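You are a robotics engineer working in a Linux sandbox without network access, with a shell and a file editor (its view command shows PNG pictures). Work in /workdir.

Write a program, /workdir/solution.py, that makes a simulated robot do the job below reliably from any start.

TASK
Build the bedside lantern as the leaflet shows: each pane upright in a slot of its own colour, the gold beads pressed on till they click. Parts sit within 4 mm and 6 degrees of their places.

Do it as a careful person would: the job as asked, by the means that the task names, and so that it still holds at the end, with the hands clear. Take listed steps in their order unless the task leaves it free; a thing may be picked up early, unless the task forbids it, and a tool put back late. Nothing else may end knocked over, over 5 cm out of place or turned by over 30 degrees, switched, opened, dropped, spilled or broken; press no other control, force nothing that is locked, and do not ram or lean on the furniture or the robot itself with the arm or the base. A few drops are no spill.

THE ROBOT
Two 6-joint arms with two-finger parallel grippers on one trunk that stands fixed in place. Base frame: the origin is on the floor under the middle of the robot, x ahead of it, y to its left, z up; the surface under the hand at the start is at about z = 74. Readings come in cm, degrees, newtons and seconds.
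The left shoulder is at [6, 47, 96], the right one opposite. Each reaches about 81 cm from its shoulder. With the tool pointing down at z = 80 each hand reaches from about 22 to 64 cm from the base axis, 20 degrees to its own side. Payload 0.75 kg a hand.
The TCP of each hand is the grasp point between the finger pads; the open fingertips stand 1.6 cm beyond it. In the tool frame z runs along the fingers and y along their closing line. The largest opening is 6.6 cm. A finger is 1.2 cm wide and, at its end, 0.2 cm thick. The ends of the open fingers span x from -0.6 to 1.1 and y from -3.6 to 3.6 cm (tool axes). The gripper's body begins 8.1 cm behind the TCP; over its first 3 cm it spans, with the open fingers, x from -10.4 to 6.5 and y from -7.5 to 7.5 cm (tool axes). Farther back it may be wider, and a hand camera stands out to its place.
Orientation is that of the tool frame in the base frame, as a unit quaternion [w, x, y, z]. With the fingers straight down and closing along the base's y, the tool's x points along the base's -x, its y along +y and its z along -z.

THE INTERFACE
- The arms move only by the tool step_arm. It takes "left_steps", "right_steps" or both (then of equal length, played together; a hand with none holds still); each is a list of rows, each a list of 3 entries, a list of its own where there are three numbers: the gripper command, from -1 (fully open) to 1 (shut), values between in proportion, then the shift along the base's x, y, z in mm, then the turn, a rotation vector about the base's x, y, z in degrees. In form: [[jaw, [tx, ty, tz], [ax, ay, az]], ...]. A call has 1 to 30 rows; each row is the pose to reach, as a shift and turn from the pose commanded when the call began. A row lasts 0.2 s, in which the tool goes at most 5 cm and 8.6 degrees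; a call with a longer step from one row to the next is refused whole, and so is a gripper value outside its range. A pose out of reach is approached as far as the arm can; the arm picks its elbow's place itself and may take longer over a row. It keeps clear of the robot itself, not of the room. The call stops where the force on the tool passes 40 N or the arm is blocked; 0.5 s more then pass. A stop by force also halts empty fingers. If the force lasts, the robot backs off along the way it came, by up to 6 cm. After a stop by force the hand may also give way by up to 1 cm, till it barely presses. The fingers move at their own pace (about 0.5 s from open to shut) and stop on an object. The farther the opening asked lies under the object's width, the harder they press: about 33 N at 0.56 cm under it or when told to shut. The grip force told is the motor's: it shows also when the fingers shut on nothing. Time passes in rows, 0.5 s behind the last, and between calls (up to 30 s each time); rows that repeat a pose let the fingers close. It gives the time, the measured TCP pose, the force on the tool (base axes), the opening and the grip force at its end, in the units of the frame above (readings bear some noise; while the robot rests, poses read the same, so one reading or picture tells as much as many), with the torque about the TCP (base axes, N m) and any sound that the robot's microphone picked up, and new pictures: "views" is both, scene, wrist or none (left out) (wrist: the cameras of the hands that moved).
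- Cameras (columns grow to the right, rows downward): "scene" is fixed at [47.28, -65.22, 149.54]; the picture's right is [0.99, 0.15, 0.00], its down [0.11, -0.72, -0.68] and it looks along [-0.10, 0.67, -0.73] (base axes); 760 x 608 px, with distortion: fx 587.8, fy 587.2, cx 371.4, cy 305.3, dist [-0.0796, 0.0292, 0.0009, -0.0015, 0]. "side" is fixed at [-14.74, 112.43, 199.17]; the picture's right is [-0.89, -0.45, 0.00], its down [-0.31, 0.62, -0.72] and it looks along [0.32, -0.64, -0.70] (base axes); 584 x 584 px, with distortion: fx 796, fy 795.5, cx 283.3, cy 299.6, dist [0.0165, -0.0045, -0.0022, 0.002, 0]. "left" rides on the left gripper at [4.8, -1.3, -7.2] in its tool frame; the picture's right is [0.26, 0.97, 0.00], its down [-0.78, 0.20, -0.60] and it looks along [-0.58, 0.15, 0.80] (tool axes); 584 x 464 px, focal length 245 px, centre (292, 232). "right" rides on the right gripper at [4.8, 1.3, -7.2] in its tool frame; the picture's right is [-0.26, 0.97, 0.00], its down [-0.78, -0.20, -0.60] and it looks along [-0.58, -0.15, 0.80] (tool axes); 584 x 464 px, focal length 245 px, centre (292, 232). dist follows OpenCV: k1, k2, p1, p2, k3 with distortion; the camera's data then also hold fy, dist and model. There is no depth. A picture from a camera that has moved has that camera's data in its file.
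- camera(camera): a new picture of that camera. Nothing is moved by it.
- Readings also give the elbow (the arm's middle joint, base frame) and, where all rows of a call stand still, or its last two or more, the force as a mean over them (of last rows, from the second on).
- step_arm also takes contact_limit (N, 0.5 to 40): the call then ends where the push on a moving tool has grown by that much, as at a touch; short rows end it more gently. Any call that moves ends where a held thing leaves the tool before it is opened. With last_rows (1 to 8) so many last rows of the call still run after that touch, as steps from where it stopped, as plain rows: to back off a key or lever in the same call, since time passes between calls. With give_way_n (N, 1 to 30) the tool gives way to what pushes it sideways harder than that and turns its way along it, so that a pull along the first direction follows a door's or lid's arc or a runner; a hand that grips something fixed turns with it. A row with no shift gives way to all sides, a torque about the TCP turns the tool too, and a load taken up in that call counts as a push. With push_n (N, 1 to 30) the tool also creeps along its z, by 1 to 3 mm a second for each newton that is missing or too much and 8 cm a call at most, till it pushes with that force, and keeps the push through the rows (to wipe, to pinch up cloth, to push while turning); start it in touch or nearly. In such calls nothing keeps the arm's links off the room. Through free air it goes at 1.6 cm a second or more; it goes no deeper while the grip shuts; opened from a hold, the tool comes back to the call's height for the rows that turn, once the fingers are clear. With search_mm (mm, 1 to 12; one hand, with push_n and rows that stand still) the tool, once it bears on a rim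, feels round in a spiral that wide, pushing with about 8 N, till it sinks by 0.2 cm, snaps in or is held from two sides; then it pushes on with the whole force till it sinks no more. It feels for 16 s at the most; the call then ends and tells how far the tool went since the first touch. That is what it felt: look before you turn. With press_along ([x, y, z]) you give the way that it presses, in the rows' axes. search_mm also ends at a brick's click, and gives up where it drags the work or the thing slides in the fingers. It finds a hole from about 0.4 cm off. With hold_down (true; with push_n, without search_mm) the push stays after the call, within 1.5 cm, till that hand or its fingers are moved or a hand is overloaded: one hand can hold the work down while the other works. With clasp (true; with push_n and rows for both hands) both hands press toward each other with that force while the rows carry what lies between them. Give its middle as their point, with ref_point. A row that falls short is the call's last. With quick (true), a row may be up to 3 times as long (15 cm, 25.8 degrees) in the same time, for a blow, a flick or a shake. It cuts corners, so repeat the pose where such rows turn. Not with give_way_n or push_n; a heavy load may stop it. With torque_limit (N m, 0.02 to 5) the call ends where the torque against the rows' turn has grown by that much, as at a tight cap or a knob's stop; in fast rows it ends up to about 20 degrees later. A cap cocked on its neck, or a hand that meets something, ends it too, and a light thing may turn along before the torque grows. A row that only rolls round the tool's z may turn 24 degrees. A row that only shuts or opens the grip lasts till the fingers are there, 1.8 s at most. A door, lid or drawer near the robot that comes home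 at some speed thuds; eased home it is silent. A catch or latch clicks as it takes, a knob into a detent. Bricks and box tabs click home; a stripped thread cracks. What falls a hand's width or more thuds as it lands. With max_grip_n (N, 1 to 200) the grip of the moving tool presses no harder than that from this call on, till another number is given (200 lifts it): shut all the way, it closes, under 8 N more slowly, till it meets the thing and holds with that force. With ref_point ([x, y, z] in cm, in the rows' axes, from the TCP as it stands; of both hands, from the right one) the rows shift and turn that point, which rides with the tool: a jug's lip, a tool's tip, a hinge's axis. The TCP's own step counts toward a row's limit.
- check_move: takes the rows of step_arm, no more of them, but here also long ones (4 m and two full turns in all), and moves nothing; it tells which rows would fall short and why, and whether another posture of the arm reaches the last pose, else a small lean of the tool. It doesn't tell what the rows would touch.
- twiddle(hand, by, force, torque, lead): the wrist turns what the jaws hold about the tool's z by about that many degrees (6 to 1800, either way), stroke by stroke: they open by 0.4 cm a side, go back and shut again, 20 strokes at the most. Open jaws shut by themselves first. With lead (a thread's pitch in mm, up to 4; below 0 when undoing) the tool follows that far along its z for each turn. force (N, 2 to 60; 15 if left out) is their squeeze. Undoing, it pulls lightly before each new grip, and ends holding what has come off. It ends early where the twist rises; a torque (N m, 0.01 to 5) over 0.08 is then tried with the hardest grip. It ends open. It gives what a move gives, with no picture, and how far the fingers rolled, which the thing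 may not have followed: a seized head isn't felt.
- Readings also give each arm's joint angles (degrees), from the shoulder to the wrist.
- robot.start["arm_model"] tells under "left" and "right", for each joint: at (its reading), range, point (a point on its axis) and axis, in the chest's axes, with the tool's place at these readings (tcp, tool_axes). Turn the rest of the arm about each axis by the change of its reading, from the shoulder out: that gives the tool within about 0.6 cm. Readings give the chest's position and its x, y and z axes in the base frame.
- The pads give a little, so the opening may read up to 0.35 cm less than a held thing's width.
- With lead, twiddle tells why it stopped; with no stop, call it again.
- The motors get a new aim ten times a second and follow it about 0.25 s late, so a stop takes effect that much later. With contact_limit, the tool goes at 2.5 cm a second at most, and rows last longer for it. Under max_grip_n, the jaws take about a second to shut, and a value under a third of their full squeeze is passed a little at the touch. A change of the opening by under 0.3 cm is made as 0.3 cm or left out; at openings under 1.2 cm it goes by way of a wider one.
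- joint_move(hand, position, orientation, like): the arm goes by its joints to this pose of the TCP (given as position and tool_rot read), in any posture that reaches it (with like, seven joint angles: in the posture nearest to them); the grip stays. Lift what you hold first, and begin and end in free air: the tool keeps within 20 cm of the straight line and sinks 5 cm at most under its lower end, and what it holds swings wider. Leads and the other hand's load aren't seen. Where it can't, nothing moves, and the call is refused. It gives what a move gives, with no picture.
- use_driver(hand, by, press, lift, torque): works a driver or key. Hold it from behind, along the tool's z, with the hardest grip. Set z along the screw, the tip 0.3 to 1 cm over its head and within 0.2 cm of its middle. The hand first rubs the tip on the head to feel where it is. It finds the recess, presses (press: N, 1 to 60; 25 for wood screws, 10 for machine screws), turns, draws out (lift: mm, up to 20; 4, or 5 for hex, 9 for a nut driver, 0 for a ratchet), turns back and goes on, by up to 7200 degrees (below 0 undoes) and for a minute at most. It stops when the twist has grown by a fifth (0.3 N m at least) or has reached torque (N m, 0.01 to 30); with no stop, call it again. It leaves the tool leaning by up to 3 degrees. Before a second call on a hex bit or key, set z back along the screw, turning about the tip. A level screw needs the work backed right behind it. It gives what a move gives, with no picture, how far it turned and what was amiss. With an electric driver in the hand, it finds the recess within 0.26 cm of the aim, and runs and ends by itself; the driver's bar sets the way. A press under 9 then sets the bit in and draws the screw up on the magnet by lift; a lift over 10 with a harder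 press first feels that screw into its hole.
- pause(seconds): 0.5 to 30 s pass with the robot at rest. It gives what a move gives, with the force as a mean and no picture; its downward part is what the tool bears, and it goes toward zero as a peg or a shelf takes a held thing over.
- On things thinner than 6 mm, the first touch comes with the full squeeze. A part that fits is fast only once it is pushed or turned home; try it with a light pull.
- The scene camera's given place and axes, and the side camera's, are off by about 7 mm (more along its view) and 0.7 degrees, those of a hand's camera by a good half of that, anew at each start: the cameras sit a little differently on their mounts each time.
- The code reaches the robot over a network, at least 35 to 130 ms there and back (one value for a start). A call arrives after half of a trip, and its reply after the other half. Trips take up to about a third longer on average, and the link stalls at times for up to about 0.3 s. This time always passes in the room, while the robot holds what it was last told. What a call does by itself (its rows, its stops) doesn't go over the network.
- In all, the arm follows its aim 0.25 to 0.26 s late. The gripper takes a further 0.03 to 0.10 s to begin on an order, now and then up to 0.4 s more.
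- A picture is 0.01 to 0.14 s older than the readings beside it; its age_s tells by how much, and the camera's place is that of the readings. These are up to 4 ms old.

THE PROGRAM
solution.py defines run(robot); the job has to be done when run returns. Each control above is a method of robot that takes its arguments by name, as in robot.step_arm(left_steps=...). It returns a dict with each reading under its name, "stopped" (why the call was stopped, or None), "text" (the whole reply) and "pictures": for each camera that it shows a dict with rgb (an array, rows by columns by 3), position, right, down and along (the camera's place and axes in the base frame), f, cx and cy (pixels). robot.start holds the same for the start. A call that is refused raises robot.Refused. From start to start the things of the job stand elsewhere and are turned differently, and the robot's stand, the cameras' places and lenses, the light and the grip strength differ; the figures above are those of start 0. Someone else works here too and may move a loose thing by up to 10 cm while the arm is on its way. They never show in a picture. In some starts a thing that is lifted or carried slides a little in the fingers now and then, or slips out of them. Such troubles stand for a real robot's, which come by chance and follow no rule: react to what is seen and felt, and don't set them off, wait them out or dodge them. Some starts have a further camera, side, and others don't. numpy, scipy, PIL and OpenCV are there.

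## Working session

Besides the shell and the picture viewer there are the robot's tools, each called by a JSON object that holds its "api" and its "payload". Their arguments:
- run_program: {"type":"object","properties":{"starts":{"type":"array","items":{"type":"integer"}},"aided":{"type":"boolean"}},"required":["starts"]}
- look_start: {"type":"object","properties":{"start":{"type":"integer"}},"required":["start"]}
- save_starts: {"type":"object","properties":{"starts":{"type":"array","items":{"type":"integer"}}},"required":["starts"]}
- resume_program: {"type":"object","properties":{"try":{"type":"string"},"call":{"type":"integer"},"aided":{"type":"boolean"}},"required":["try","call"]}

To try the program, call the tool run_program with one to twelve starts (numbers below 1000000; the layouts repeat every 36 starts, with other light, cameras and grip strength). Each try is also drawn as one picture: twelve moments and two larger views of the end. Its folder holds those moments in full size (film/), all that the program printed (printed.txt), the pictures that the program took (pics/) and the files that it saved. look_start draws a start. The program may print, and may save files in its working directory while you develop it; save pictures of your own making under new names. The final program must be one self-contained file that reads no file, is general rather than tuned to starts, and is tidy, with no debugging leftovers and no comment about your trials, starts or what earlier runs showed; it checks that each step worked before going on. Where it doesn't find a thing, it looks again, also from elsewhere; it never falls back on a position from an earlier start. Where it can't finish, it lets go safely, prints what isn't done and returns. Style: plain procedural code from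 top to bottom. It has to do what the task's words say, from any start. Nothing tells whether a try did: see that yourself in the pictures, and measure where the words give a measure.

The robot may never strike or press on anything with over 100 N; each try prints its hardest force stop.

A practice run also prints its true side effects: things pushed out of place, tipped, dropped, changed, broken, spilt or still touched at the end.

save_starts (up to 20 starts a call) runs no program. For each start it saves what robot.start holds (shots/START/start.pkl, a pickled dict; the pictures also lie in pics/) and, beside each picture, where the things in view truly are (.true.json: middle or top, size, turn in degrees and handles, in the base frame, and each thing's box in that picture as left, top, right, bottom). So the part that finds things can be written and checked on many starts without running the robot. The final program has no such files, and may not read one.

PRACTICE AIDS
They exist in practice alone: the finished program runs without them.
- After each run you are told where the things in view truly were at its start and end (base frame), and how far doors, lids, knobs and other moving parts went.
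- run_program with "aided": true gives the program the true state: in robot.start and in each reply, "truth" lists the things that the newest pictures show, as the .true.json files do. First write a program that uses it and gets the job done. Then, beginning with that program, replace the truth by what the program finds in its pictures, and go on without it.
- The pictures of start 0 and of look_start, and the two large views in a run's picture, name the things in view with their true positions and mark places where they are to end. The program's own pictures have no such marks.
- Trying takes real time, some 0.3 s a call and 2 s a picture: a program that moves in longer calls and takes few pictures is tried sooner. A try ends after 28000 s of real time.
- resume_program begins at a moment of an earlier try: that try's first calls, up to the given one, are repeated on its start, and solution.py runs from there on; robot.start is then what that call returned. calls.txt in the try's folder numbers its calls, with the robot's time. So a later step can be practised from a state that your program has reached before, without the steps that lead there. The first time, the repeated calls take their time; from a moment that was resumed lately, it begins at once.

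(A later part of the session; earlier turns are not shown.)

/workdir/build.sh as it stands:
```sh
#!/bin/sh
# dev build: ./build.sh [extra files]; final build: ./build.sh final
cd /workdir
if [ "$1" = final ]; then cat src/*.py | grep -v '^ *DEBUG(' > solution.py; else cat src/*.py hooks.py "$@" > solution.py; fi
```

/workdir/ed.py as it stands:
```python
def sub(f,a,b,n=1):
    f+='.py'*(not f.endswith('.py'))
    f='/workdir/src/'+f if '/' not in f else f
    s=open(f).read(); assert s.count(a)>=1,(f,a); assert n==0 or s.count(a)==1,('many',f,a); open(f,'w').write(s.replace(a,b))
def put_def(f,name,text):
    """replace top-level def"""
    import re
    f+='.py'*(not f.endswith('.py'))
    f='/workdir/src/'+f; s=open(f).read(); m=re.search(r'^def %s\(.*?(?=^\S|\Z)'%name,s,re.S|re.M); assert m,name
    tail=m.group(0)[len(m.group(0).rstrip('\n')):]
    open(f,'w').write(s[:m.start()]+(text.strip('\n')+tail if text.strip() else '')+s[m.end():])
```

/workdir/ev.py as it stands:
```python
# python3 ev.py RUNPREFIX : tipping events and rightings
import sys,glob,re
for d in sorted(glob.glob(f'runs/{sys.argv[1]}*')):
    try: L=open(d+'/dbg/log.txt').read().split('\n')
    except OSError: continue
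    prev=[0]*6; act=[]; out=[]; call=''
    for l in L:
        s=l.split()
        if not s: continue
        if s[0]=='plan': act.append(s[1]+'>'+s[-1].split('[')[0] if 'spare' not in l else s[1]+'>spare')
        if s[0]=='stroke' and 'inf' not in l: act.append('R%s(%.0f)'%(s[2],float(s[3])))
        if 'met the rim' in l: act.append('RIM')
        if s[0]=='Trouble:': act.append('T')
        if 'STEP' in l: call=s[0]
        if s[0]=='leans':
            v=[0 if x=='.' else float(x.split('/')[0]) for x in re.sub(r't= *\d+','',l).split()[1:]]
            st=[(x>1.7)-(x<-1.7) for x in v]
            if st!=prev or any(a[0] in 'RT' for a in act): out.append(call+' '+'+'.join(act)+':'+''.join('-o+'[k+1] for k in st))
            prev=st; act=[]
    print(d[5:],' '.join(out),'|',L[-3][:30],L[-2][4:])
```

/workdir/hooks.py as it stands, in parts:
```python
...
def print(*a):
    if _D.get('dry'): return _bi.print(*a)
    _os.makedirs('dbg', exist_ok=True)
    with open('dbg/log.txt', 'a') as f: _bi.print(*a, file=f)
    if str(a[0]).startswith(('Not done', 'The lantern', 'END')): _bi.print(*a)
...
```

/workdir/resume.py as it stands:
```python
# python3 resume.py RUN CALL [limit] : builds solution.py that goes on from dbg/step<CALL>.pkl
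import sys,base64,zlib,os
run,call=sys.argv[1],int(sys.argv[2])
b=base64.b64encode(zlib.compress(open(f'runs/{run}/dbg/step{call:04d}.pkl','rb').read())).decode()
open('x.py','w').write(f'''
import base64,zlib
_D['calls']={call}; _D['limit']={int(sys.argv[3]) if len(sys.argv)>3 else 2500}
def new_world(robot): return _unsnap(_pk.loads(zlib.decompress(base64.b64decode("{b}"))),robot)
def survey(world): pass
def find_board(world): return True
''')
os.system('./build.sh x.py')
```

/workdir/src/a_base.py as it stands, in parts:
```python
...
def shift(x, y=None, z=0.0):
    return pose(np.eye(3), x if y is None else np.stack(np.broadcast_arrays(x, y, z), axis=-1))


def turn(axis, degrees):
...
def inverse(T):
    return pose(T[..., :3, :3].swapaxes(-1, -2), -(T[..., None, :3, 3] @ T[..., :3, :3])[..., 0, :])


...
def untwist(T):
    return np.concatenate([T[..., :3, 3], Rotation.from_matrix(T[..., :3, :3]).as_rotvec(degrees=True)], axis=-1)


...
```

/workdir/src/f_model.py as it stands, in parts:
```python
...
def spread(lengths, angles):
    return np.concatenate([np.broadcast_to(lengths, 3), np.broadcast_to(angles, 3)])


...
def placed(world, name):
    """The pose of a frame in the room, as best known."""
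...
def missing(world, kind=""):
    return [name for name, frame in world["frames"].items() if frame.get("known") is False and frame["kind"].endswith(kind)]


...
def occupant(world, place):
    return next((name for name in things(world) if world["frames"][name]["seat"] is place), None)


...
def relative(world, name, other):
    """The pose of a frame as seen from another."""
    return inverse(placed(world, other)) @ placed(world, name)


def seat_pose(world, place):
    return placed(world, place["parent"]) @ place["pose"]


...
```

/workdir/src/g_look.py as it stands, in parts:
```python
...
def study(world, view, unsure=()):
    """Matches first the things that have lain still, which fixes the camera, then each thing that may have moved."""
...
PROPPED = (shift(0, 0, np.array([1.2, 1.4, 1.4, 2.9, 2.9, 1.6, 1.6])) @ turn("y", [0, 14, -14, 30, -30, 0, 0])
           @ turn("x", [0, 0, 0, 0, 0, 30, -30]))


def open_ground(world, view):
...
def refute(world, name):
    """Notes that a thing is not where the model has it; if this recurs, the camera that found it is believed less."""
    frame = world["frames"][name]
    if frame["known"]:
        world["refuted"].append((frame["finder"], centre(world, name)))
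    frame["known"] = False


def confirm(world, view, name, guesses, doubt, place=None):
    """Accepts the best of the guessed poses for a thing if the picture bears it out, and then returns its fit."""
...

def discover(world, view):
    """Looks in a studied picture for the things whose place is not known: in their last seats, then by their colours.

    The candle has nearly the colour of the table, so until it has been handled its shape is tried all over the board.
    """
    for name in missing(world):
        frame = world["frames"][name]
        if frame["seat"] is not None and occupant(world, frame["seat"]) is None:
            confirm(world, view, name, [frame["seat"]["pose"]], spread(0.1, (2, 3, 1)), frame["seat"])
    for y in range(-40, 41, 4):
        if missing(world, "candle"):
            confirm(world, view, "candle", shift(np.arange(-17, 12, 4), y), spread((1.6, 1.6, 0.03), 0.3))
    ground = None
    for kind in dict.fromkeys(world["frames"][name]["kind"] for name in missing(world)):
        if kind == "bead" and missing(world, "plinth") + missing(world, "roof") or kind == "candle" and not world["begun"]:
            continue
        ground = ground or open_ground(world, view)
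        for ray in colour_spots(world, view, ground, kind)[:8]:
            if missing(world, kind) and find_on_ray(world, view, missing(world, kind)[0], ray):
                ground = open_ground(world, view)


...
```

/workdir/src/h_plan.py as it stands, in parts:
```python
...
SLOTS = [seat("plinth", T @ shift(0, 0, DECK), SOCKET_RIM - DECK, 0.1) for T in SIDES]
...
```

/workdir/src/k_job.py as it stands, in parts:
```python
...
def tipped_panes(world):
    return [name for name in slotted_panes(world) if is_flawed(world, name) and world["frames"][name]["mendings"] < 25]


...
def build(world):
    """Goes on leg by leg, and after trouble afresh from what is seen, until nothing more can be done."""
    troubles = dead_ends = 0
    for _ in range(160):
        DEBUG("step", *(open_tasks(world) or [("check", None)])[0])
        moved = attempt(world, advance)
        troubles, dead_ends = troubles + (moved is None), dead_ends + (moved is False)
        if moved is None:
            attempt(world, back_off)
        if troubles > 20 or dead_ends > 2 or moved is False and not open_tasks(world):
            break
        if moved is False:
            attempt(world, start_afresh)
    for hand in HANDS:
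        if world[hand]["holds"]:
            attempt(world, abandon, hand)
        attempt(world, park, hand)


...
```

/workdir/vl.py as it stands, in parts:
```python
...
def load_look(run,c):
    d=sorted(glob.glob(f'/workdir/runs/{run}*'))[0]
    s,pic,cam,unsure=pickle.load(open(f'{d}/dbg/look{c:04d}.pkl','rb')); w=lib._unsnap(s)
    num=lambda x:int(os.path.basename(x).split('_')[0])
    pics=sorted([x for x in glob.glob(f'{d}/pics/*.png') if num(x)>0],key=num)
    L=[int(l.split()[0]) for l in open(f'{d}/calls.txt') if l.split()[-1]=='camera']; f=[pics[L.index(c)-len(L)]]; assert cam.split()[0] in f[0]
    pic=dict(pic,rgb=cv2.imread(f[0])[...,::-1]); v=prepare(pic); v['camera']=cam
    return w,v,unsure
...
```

```bash
cd /workdir; awk '/^#6[3-5][0-9] /,/^#741 /' runs/057_start92/dbg/log.txt | cut -c1-190 | tail -75; echo ======; awk '/^#4[7-9][0-9] /,/^#513 /' runs/057_start94/dbg/log.txt | cut -c1-190 | tail -32
```

```text
  #665 look right n2 mean 0.63 post 5 0.56/34 d[ 0.01  0.13 -0.08] sd 0.24
  #671 look right n10 mean 0.53 post 5 0.54/33 d[-0.09 -0.11 -0.05] sd 0.28
  #672 look left  n16 mean 0.66 post 5 0.58/146 d[0.2  0.13 0.12] sd 0.08 LOW plinth 0.36/89
    settle [ 0.07 -0.14  0.29]
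    settle [ 0.02 -0.   -0.04]
  #676 look right n11 mean 0.63 post 5 0.57/33 d[-0.   -0.01 -0.01] sd 0.09 LOW plinth 0.38/35
  #677 look left  n16 mean 0.65 post 5 0.61/137 d[ 0.06  0.07 -0.03] sd 0.06 LOW pane 3 0.27/15
    settle [-0.04 -0.06 -0.  ]
   #678 lower 1.67 stalls 0 F [-2.1 -7.1  0.8]
   #679 lower 1.59 stalls 1 F [-3.6 -7.9  2.6]
   #680 lower 0.99 stalls 1 F [1.9 3.2 1.1]
   #681 lower 0.62 stalls 1 F [-4.2 -8.7  1.6]
   #682 lower 0.26 stalls 1 F [0.3 0.9 2.4]
   #683 lower 0.05 stalls 1 F [-1.2 -1.6  6. ]
   #684 lower 0.04 stalls 2 F [0.9 0.8 1.7]
  #687 look right n11 mean 0.36 LOW pane 1 0.08/27 LOW pane 2 0.21/109 LOW post 2 0.22/58 LOW plinth 0.29/24 LOW post 5 0.34/46
  #688 TIPPED pane 0 left camera [34. 57. 84.] [0.   0.02 0.59]
    found? plinth left  0.54 0.36/72 [45.08  3.92 74.59]
  #688 look left  n16 mean 0.49 LOW pane 2 0.22/151 LOW pane 5 0.13/45 LOW plinth 0.30/72
 put post 5 [-0.01 -0.08  0.   -0.02  0.23 -0.  ] plinth [-0.12  0.23  0.02 -0.06  0.11 -0.94]
#688 t=1169 cpu=67 STEP roof top
   leans t=1169   4.0/?  5.0/?  0.0/?  0.4/?  0.0/?  0.1/?
  #689 look scene n20 mean 0.58 LOW pane 2 0.28/58
 inspect pane 1 left
  #691 look left  n16 mean 0.53 LOW pane 2 0.14/87 LOW post 5 0.34/50
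 inspect pane 2 left
  #693 look left  n19 mean 0.56 LOW post 5 0.33/64 LOW pane 2 0.11/91
The green pane is no longer in its slot.
    found? pane 2 scene 0.48 0.41/25 [41.72  9.85 82.36]
  #699 look scene n18 mean 0.62
    found? pane 2 side  0.41 0.46/63 [41.85 10.05 82.46]
  #700 look side  n21 mean 0.58 LOW post 0 0.30/21 LOW post 4 0.34/24 LOW post 1 0.24/25
    found? pane 2 left  0.09 0.19/135 [41.72  9.77 82.43]
  #702 look left  n18 mean 0.58 LOW post 5 0.35/79
    found? pane 2 left  0.15 0.24/83 [41.84  9.62 82.4 ]
  #704 look left  n16 mean 0.57 LOW post 4 0.29/39
    found? plinth left  0.48 0.33/106 [45.06  3.93 74.59]
    found? pane 2 left  0.29 0.30/155 [41.6   9.81 82.21]
  #706 look left  n17 mean 0.48 LOW candle 0.06/39 LOW plinth 0.32/106
    found? pane 2 right 0.26 0.33/88 [41.49 10.03 82.3 ]
    found? pane 2 right 0.58 0.42/68 [50.14 29.69 76.63]
  #711 look right n16 mean 0.63
    found? pane 2 right 0.48 0.42/111 [42.04  9.95 82.29]
  #713 look right n16 mean 0.61 LOW bead 2 0.01/13
    found? pane 2 right 0.23 0.20/59 [41.83  9.63 82.35]
  #715 look right n18 mean 0.66
    found? pane 2 left  0.00 0.37/6 [41.79  9.83 82.38]
  #719 look left  n9 mean 0.62
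    found? pane 2 left  0.03 0.14/14 [41.82  9.85 82.39]
  #721 look left  n8 mean 0.57
    found? pane 2 left  0.48 0.59/109 [42.05 10.05 82.42]
  #723 look left  n17 mean 0.49 LOW candle 0.03/42 LOW pane 5 0.29/49 LOW pane 4 0.28/39
 stroke pane 0 0.5862781246850594 left [-0.81 -0.11 -0.57] 4.730329141413835
The green pane is not where it was.
    found? pane 2 left  0.07 0.16/132 [41.76  9.83 82.53]
    found? pane 2 left  0.47 0.46/62 [32.06  2.03 77.86]
  #729 look left  n15 mean 0.51 LOW pane 2 0.14/117
 lean pane 0 5.301823908040151 [-0.13  0.02  3.07]
    found? pane 2 left  0.09 0.14/120 [41.81  9.81 82.52]
  #731 look left  n14 mean 0.57 LOW post 4 0.36/16 LOW pane 4 0.30/18
 lean pane 0 5.2499861775929055 [-0.13  0.01  0.57]
    settle [ 0.14 -0.01  0.03]
    settle [ 0.04 -0.01  0.1 ]
    found? pane 2 left  0.09 0.16/114 [41.84  9.78 82.72]
  #734 look left  n14 mean 0.56
 lean pane 0 4.7144639308568514 [0.18 0.02 0.17]
    found? pane 2 left  0.09 0.15/103 [41.78  9.79 82.66]
    found? pane 2 left  0.54 0.26/125 [35.2   7.27 79.94]
  #736 look left  n14 mean 0.60
 lean pane 0 0.30013777145695136 [0.1  0.07 0.19]
    found? pane 2 left  0.09 0.18/124 [41.96  9.84 82.45]
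    found? pane 2 left  0.34 0.26/106 [30.86  3.25 77.92]
  #740 look left  n15 mean 0.54
 lean pane 0 0.005448808868293634 [0.18 0.23 0.82]
#741 t=1301 cpu=78 STEP green pane slot2
======
 rescue bead 3 later 3.0 now 3.0 way 11.2
 plan post 4 cost 0.14 right width 0.67 tilt 30 -> socket1
  #482 look right n14 mean 0.57
    settle [-0.02 -0.02 -0.  ]
  #484 look right n11 mean 0.54
    settle [-0.1   0.06  0.05]
  #486 look right n11 mean 0.55
    settle [-0.1   0.02  0.04]
  #491 look right n12 mean 0.65 post 4 0.55/170 d[ 0.18  0.11 -0.02] sd 0.06
  #496 look right n14 mean 0.62 post 4 0.58/163 d[-0.06 -0.05  0.01] sd 0.07
  #497 look left  n19 mean 0.65 post 4 0.78/110 d[0.   0.   0.07] sd 0.04
    settle [0.01 0.33 0.4 ]
    settle [-0.06 -0.03  0.08]
  #501 look right n15 mean 0.60 post 4 0.38/150 d[-0.01  0.02  0.02] sd 0.05 LOW post 4 0.38/150
  #502 look left  n19 mean 0.63 post 4 0.69/104 d[-0.04  0.02 -0.01] sd 0.03 LOW pane 3 0.28/46
    settle [-0.02  0.02  0.07]
   #503 lower 1.78 stalls 0 F [ 6.2  7.  -0.6]
   #504 lower 1.25 stalls 0 F [-1.9 -3.5  0.8]
   #505 lower 0.83 stalls 0 F [-1.2 -0.6  1.8]
   #506 lower 0.45 stalls 0 F [-0.5  0.4  2.9]
   #507 lower 0.12 stalls 0 F [-0.4 -0.7  2.4]
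   #508 lower 0.03 stalls 1 F [1.1 2.3 0.6]
   #509 lower 0.03 stalls 2 F [ 1.4  2.  -0.5]
  #512 TIPPED pane 0 right camera [102.  87.  83.] [0.04 0.11 0.59]
  #512 TIPPED pane 1 right camera [98. 81. 69.] [0.78 0.04 0.04]
  #512 TIPPED pane 2 right camera [59. 57. 56.] [0.   0.   0.65]
  #512 TIPPED pane 3 right camera [109.  58. 123.] [0.62 0.01 0.11]
  #512 TIPPED pane 5 right camera [73. 56. 71.] [0.14 0.13 0.8 ]
  #512 look right n15 mean 0.59 LOW post 4 0.31/70
  #513 look left  n19 mean 0.64
 put post 4 [ 0.01 -0.06 -0.03 -0.19 -0.22 -0.  ] plinth [-1.43  3.05  0.01  0.19 -0.03 87.85]
#513 t=790 cpu=62 STEP post socket2
```

```bash
cd /workdir; cat mv.py
```

```text
from lib import *
m=pickle.load(open(glob.glob(f'runs/{sys.argv[1]}/dbg/moves.pkl')[0],'rb'))
for x in m:
    if int(sys.argv[2])<=x[0]<=int(sys.argv[3]): print(x[0],x[1][0],len(x[2]),'q',x[3].round(0),'lead',(x[2][-1]-x[3]).round(1),'tcp',(chain(x[3])[6][:3,3]+SHOULDER[x[1]]),'F',x[4].round(0),x[5])
```

```bash
cd /workdir; export OMP_NUM_THREADS=1 OPENBLAS_NUM_THREADS=1; python3 vl.py 057_start92 693 693n 706 706n -z "pane 2" -s 0.9 2>&1 | cut -c1-200; grep -n "pane 2" runs/057_start92/dbg/log.txt | awk -F: '$1>780' | grep -v "found?.* 0\.[0-3][0-9]/" | grep -v "look" | cut -c1-110 | head -60
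```

```text
693 left camera bead3:0.62/8 bead4:0.60/10 bead5:0.67/28 board:0.72/187 candle:0.65/68 pane0:0.49/110 pane1:0.69/49 pane2:0.11/91 pane3:0.76/42 pane4:0.43/57 pane5:0.59/106 plinth:0.49/90 post0:0.72/1
693 left camera bead3:0.62/8 bead4:0.60/10 bead5:0.67/28 board:0.72/187 candle:0.65/68 pane0:0.49/110 pane1:0.69/49 pane2:0.11/91 pane3:0.76/42 pane4:0.43/57 pane5:0.59/106 plinth:0.49/90 post0:0.72/1
706 left camera bead1:0.52/22 bead4:0.55/10 board:0.58/210 candle:0.06/39 pane0:0.48/124 pane1:0.40/54 pane3:0.54/36 pane4:0.61/85 pane5:0.47/105 plinth:0.32/106 post0:0.75/35 post1:0.45/39 post2:0.49
706 left camera bead1:0.52/22 bead4:0.55/10 board:0.58/210 candle:0.06/39 pane0:0.48/124 pane1:0.40/54 pane3:0.54/36 pane4:0.61/85 pane5:0.47/105 plinth:0.32/106 post0:0.75/35 post1:0.45/39 post2:0.49
999: plan pane 2 cost 15.85 left width 5.63 tilt 75 -> stand3
1026: put pane 2 [ 0.   -0.11  0.07  0.44 -5.09  0.01] plinth [-0.13  0.34  0.03  0.01  0.11 -1.36]
1048: plan pane 2 cost 0.31 left width 0.52 tilt 15 -> slot2
1074: put pane 2 [-0.02 -0.07 -0.02  0.24 -0.59 -0.23] plinth [-0.15  0.34  0.03  0.02  0.12 -1.3 ]
```

View /workdir/v/a.png

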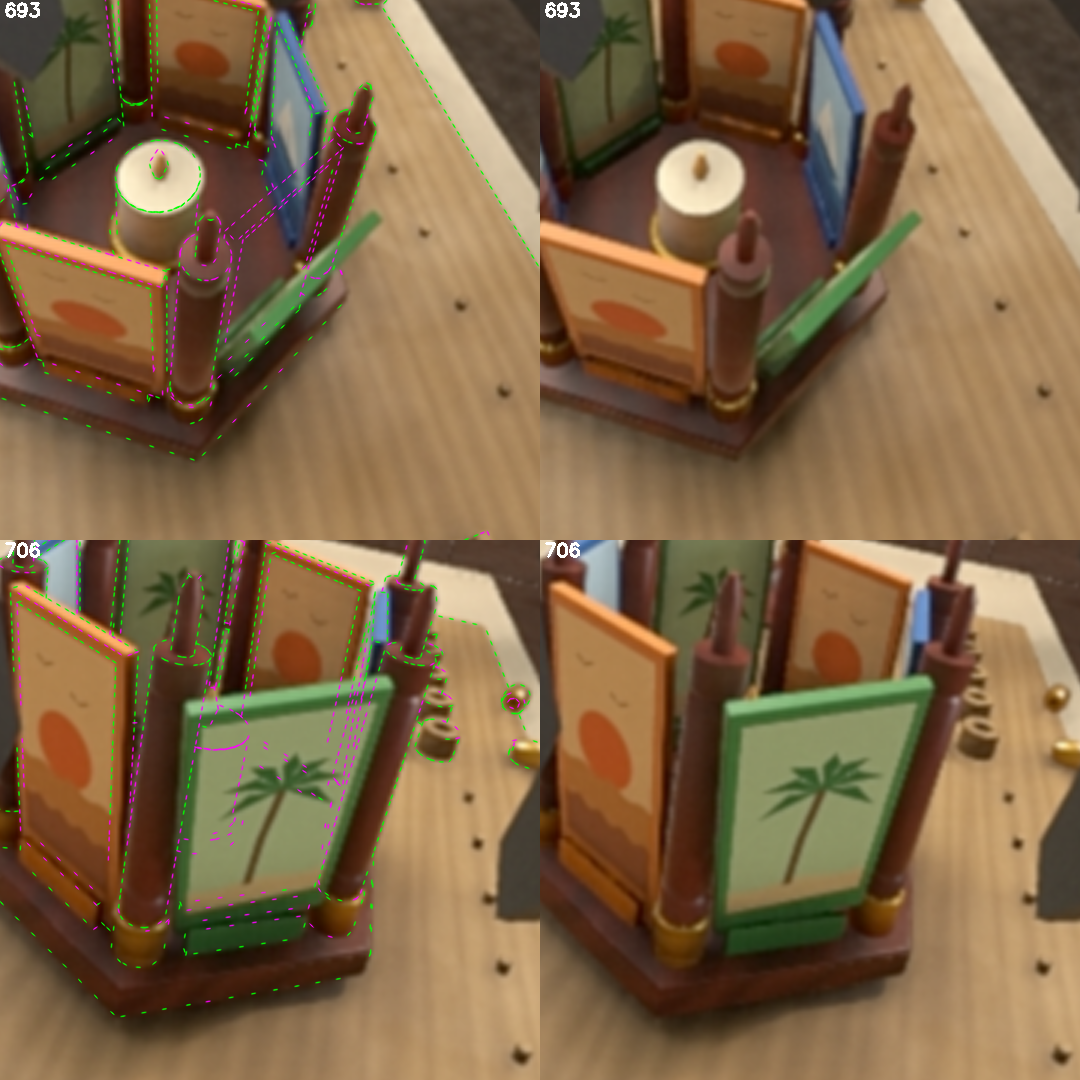

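```bash
cd /workdir; sed -n 540,1030p runs/057_start92/dbg/log.txt | grep "pane 2\|STEP\|Trouble\|The " | grep -v "found? pane 2.* 0\.[0-3][0-9]/" | cut -c1-140 | awk '{printf "%s\n",$0}' | tail -75
```

```text
#616 t=1056 cpu=60 STEP post socket1
  #623 look right n15 mean 0.56 LOW pane 0 0.00/22 LOW pane 2 0.05/35 LOW pane 5 0.37/101
  #625 look right n14 mean 0.54 LOW pane 2 0.02/46 LOW pane 5 0.24/91
  #627 look right n13 mean 0.57 LOW pane 5 0.10/79 LOW pane 2 0.00/38
#651 t=1112 cpu=63 STEP post socket1
  #687 look right n11 mean 0.36 LOW pane 1 0.08/27 LOW pane 2 0.21/109 LOW post 2 0.22/58 LOW plinth 0.29/24 LOW post 5 0.34/46
  #688 look left  n16 mean 0.49 LOW pane 2 0.22/151 LOW pane 5 0.13/45 LOW plinth 0.30/72
#688 t=1169 cpu=67 STEP roof top
  #689 look scene n20 mean 0.58 LOW pane 2 0.28/58
  #691 look left  n16 mean 0.53 LOW pane 2 0.14/87 LOW post 5 0.34/50
 inspect pane 2 left
  #693 look left  n19 mean 0.56 LOW post 5 0.33/64 LOW pane 2 0.11/91
The green pane is no longer in its slot.
    found? pane 2 scene 0.48 0.41/25 [41.72  9.85 82.36]
    found? pane 2 side  0.41 0.46/63 [41.85 10.05 82.46]
    found? pane 2 right 0.58 0.42/68 [50.14 29.69 76.63]
    found? pane 2 right 0.48 0.42/111 [42.04  9.95 82.29]
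    found? pane 2 left  0.48 0.59/109 [42.05 10.05 82.42]
The green pane is not where it was.
    found? pane 2 left  0.47 0.46/62 [32.06  2.03 77.86]
  #729 look left  n15 mean 0.51 LOW pane 2 0.14/117
#741 t=1301 cpu=78 STEP green pane slot2
    found? pane 2 side  0.42 0.43/65 [41.68  9.94 82.42]
    found? pane 2 right 0.52 0.53/67 [47.61 29.45 76.31]
 inspect pane 2 left
The green pane is not where it was.
  #761 look left  n4 mean 0.45 LOW pane 2 0.06/112
    found? pane 2 left  0.62 0.81/6 [60.06  5.13 74.29]
    found? pane 2 right 0.49 0.47/159 [42.89 14.01 80.34]
The green pane is not where it was.
  #782 look right n15 mean 0.61 LOW pane 2 0.04/89
#799 t=1443 cpu=96 STEP green pane slot2
    found? pane 2 left  0.83 0.76/187 [38.94 14.79 77.63]
 inspect pane 2 left
 inspect pane 2 right
#831 t=1515 cpu=101 STEP green pane slot2
 inspect pane 2 left
 inspect pane 2 right
#854 t=1565 cpu=103 STEP green pane slot2
#872 t=1605 cpu=105 STEP green pane slot2
#894 t=1656 cpu=107 STEP green pane slot2
  #895 look scene n20 mean 0.55 LOW pane 1 0.26/23 LOW pane 2 0.38/43
#915 t=1708 cpu=109 STEP green pane slot2
  #916 look scene n20 mean 0.55 LOW pane 2 0.30/42 LOW pane 3 0.18/22
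#934 t=1756 cpu=111 STEP green pane slot2
  #935 look scene n20 mean 0.56 LOW pane 2 0.34/44
#957 t=1813 cpu=113 STEP green pane slot2
#981 t=1868 cpu=114 STEP green pane slot2
  #982 look scene n20 mean 0.56 LOW pane 1 0.31/22 LOW pane 2 0.33/37
#1009 t=1934 cpu=117 STEP green pane slot2
  #1010 look scene n21 mean 0.57 LOW pane 2 0.37/53
#1037 t=1998 cpu=119 STEP green pane slot2
  #1038 look scene n20 mean 0.56 LOW pane 2 0.34/48
#1058 t=2047 cpu=121 STEP green pane slot2
#1081 t=2099 cpu=122 STEP green pane slot2
  #1082 look scene n20 mean 0.58 LOW pane 2 0.37/41
#1100 t=2146 cpu=124 STEP green pane slot2
#1122 t=2198 cpu=126 STEP green pane slot2
  #1123 look scene n20 mean 0.58 LOW pane 2 0.37/44
 plan pane 2 cost 15.85 left width 5.63 tilt 75 -> stand3
  #1141 look left  n6 mean 0.55 pane 2 0.76/262 d[ 0.16 -0.12 -0.56] sd 0.04
  #1146 look left  n2 mean 0.79 pane 2 0.75/261 d[-0.02 -0.02 -0.02] sd 0.29
  #1147 look right n11 mean 0.66 pane 2 0.76/115 d[-0.06 -0.    0.03] sd 0.06
  #1151 look left  n2 mean 0.78 pane 2 0.74/261 d[-0.   -0.   -0.01] sd 0.07
  #1152 look right n11 mean 0.65 pane 2 0.76/105 d[-0.01  0.01  0.01] sd 0.06
 put pane 2 [ 0.   -0.11  0.07  0.44 -5.09  0.01] plinth [-0.13  0.34  0.03  0.01  0.11 -1.36]
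#1163 t=2260 cpu=128 STEP green pane slot2
```

```bash
cd /workdir; export OMP_NUM_THREADS=1 OPENBLAS_NUM_THREADS=1
python3 - <<'E'
from ed import *
sub('g_look','''    for name in missing(world):
        frame = world["frames"][name]
        if frame["seat"] is not None and occupant(world, frame["seat"]) is None:
            confirm(world, view, name, [frame["seat"]["pose"]], spread(0.1, (2, 3, 1)), frame["seat"])
''','''    for name in missing(world):
        find_at_seat(world, view, name)
''')
sub('g_look','def discover(','''def find_at_seat(world, view, name):
    """Tries whether a thing is still in its last seat, or whether a pane has been jolted half out of its slot."""
    frame, place = world["frames"][name], world["frames"][name]["seat"]
    if place is None or occupant(world, place) or confirm(world, view, name, [place["pose"]], spread(0.1, (2, 3, 1)), place):
        return
    if frame["kind"].endswith("pane") and place["parent"] == "plinth":
        confirm(world, view, name, relative(world, "plinth", "board") @ place["pose"] @ HALF_OUT, spread(0.25, (2, 3.5, 2)))


def discover(''')
sub('g_look','''           @ turn("x", [0, 0, 0, 0, 0, 30, -30]))
''','''           @ turn("x", [0, 0, 0, 0, 0, 30, -30]))
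HALF_OUT = shift(0, 0, 0.9) @ turn("y", [-50, -38, -26, -16, 16, 26, 38, 50])
''')
sub('k_job','["mendings"] < 25','["mendings"] < 60')
sub('k_job','range(160)','range(300)')
E
cat > t6.py <<'E'
from vl import *
import lib
def spy(tag,*a):
    if tag=='pane 2': print('   ',a[0][:5],'%.2f %.2f/%d'%a[1:4],untwist(inverse(seat_pose(W[0],SLOTS[2]))@placed(W[0],'pane 2')))
lib.DEBUG=spy; W=[0]
for c in (693,699,700,702,704,706,711,713,715,719,721,723):
    w,v,u=load_look('057_start92',c); W[0]=w; 
    if c==693: refute(w,'pane 2')
    study(w,v,u); find_at_seat(w,v,'pane 2'); print(c,w['frames']['pane 2']['known'])
E
python3 t6.py
```

```text
    left  0.09 0.25/100 [ 0.31  0.59 -0.    5.77 -2.71  0.04]
    left  0.56 0.59/80 [-0.14  0.12  0.56  2.78 15.56 -0.24]
693 True
    scene 0.48 0.41/25 [ 0.04 -0.41 -0.   -4.56 -0.    0.01]
    scene 0.36 0.31/14 [-0.42 -0.42  1.02  1.94 15.72 -1.32]
699 False
    side  0.41 0.46/63 [-0.13  0.29  0.11  4.52  3.09  0.09]
    side  0.63 0.64/39 [  0.43  -0.11   1.11  -2.82 -21.11  -2.88]
700 True
    left  0.09 0.19/135 [-0.37 -0.06  0.07 -1.35  3.61 -0.22]
    left  0.71 0.68/124 [ 0.19  0.14  0.84  6.36 14.15 -1.42]
702 True
    left  0.15 0.24/83 [-0.14 -0.    0.02 -0.56 -0.6  -2.63]
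    left  0.71 0.66/121 [ 0.32  0.5   1.14  6.37 14.64 -1.34]
704 True
    left  0.31 0.32/152 [ 0.06  0.04 -0.12 -0.95  2.05 -0.18]
    left  0.57 0.71/161 [ 0.16  0.12  0.85  8.83 13.86 -1.66]
706 True
    right 0.26 0.33/88 [ 0.31  0.02 -0.08 -1.45  0.07  2.3 ]
    right 0.50 0.54/111 [-0.18  0.38  1.2   8.59 14.51 -0.02]
711 True
    right 0.48 0.42/111 [ 0.34  0.25 -0.05  5.21 -3.53  1.18]
    right 0.65 0.75/104 [ 0.13  0.14  1.01  8.96 11.94  0.26]
713 True
    right 0.23 0.20/59 [ 0.56 -0.23  0.03 -2.83 -7.51  0.1 ]
    right 0.79 0.67/77 [ 0.02  0.04  0.98  1.32 15.21 -0.38]
715 True
    left  0.00 0.37/6 [ 0.  0.  0. -0. -0. -0.]
    left  0.25 0.45/4 [ 0.44 -0.65  0.45 -4.3  47.02  0.87]
719 False
    left  0.03 0.14/14 [-0.4  -0.28  0.03 -2.46  4.03 -0.17]
    left  0.67 0.71/65 [ 0.33  0.25  1.02  9.67 13.78  0.27]
721 True
    left  0.48 0.59/109 [ 0.19  0.26  0.07  5.9  -1.22 -0.63]
723 True
```

```bash
cd /workdir; python3 resume.py 057_start92 688 1000
```

```text
(no output)
```

{"api": "resume_program", "payload": {"try": "057_start92", "call": 688}}

```text
start 92: the program ran to its end; ended at 1880 s after 313 calls; force stops 0; side effects: ln pane5 is still touched; picture: runs/058_start92/film.png
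truly, at the start (base frame, cm): lantern plinth middle [45.7, 3.6, 76.5], turned -90.0 degrees; electric candle middle [54.8, -10.0, 78.0], turned -169.0 degrees; lantern post middle [32.8, -11.5, 81.7], turned -90.0 degrees; lantern post middle [32.8, -15.9, 81.7], turned -90.0 degrees; lantern post middle [32.8, -20.3, 81.7], turned -90.0 degrees; lantern post middle [32.9, -24.7, 81.7], turned -90.0 degrees; lantern post middle [32.9, -29.1, 81.7], turned -90.0 degrees; lantern post middle [32.9, -33.5, 81.7], turned -90.0 degrees; green pane middle [35.7, 39.5, 80.4], turned -90.0 degrees; blue pane middle [35.8, 30.5, 80.4], turned -90.0 degrees; orange pane middle [35.8, 21.5, 80.4], turned -90.0 degrees; green pane middle [50.8, 30.6, 80.4], turned -90.0 degrees; blue pane middle [50.8, 21.6, 80.4], turned -90.0 degrees; orange pane middle [50.7, 39.6, 80.4], turned -90.0 degrees; lantern roof middle [48.8, -31.6, 77.4], turned 3.0 degrees; gold bead middle [42.1, 27.2, 75.4], turned 9.0 degrees
truly, at the end (base frame, cm): lantern plinth middle [45.6, 3.9, 76.5], turned -91.0 degrees; electric candle middle [45.6, 4.0, 80.0], turned -138.0 degrees; lantern post middle [52.2, -0.1, 83.7], turned -102.0 degrees; lantern post middle [45.4, -3.8, 83.7], turned -61.0 degrees; lantern post middle [38.9, 7.9, 83.7], turned 8.0 degrees; lantern post middle [52.4, 7.7, 83.7], turned 145.0 degrees; lantern post middle [38.7, 0.1, 83.7], turned -99.0 degrees; lantern post middle [45.7, 11.7, 83.7], turned 9.0 degrees; green pane middle [51.5, 21.5, 80.4], turned 90.0 degrees; blue pane middle [38.8, 4.0, 82.4], turned -91.0 degrees; orange pane middle [49.0, 9.7, 82.4], turned -31.0 degrees; green pane middle [48.8, -2.0, 82.4], turned -151.0 degrees; blue pane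 middle [52.3, 3.8, 82.4], turned -91.0 degrees; orange pane middle [42.2, -1.8, 82.4], turned -31.0 degrees; lantern roof middle [48.8, -31.6, 77.4], turned 3.0 degrees; gold bead middle [42.1, 27.2, 75.4], turned 9.0 degrees
END by dev stop
```

```bash
cd /workdir; python3 ev.py 058; grep "pane 2\|STEP\|Trouble\|The \|step_arm" runs/058_start92/dbg/log.txt | cut -c1-150 | head -70
```

```text
058_start92 #688 :++oooo #721 R0(1):+oo--+ #747 R1(0):+ooo-+ #776 R3(1):oooo-+ #797 R1(0):oooo-+ #822 R3(1):oooo-+ #843 R1(0):oooo-+ #863 R3(1):-ooo-+ #882 R3(1):+ooo-+ #904 R3(1):oooo-+ #925 R4(1):oooo-o #947 R5(1):oooooo |  lean pane 5 -1.38460986920820 by dev stop
#688 t=0 cpu=1 STEP roof top
  #689 look scene n20 mean 0.56 LOW pane 1 0.31/30 LOW pane 2 0.27/59
  #691 look left  n19 mean 0.54 LOW pane 3 0.31/31 LOW pane 2 0.13/176 LOW post 5 0.38/102
 inspect pane 2 left
  #693 look left  n19 mean 0.58 LOW pane 2 0.12/89 LOW post 5 0.33/65
The green pane is no longer in its slot.
    found? pane 2 scene 0.49 0.41/24 [41.73  9.86 82.35]
    found? pane 2 scene 0.45 0.00/0 [44.34  5.54 80.6 ]
    found? pane 2 side  0.43 0.44/66 [41.89  9.96 82.39]
    found? pane 2 side  0.64 0.49/12 [42.42  8.39 82.93]
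    found? pane 2 left  0.09 0.15/115 [41.74  9.77 82.45]
    found? pane 2 left  0.72 0.68/127 [41.56 11.55 83.09]
    found? pane 2 left  0.29 0.00/0 [36.33  2.35 78.48]
  #720 look left  n15 mean 0.48 LOW pane 4 0.28/16 LOW pane 2 0.02/69
#721 t=1246 cpu=5 STEP green pane slot2
  #722 look scene n19 mean 0.59 LOW pane 2 0.09/13
 inspect pane 2 left
    found? pane 2 left  0.60 0.51/73 [42.87 10.17 76.8 ]
 inspect pane 2 left
    found? pane 2 left  0.64 0.59/21 [43.68  8.36 75.97]
  #742 look right n15 mean 0.64 LOW pane 2 0.00/12
#747 t=1305 cpu=9 STEP green pane slot2
  #748 look scene n21 mean 0.56 LOW pane 2 0.16/16
 inspect pane 2 right
    found? pane 2 right 0.71 0.66/95 [39.51 14.11 76.95]
 inspect pane 2 left
#776 t=1375 cpu=11 STEP green pane slot2
  #777 look scene n20 mean 0.55 LOW pane 2 0.35/47
 inspect pane 2 right
 inspect pane 2 left
#797 t=1431 cpu=14 STEP green pane slot2
 inspect pane 2 right
#822 t=1492 cpu=15 STEP green pane slot2
  #823 look scene n20 mean 0.54 LOW pane 1 0.27/24 LOW pane 2 0.36/48 LOW bead 4 0.38/18
#843 t=1545 cpu=17 STEP green pane slot2
  #844 look scene n21 mean 0.56 LOW pane 3 0.23/22 LOW pane 2 0.38/51
#863 t=1594 cpu=18 STEP green pane slot2
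  #864 look scene n20 mean 0.58 LOW pane 2 0.35/46
#882 t=1641 cpu=20 STEP green pane slot2
  #883 look scene n20 mean 0.58 LOW pane 2 0.38/46
#904 t=1691 cpu=21 STEP green pane slot2
#925 t=1741 cpu=23 STEP green pane slot2
#947 t=1791 cpu=25 STEP green pane slot2
 plan pane 2 cost 15.72 left width 5.63 tilt 75 -> stand3
  #966 look left  n6 mean 0.54 pane 2 0.76/253 d[-0.02  0.04 -0.01] sd 0.04
  #971 look left  n1 mean 0.75 pane 2 0.75/255 d[-0.03 -0.01 -0.02] sd 0.29
  #972 look right n10 mean 0.63 pane 2 0.77/116 d[-0.03 -0.02  0.01] sd 0.07
  #976 look left  n2 mean 0.79 pane 2 0.74/255 d[-0.01 -0.01 -0.01] sd 0.07
  #977 look right n10 mean 0.63 pane 2 0.73/102 d[-0.02  0.02  0.01] sd 0.06
 put pane 2 [-0.02 -0.08  0.06  0.33  4.96  0.05] plinth [-0.14  0.35  0.04 -0.    0.09 -1.42]
#987 t=1852 cpu=27 STEP green pane slot2
```

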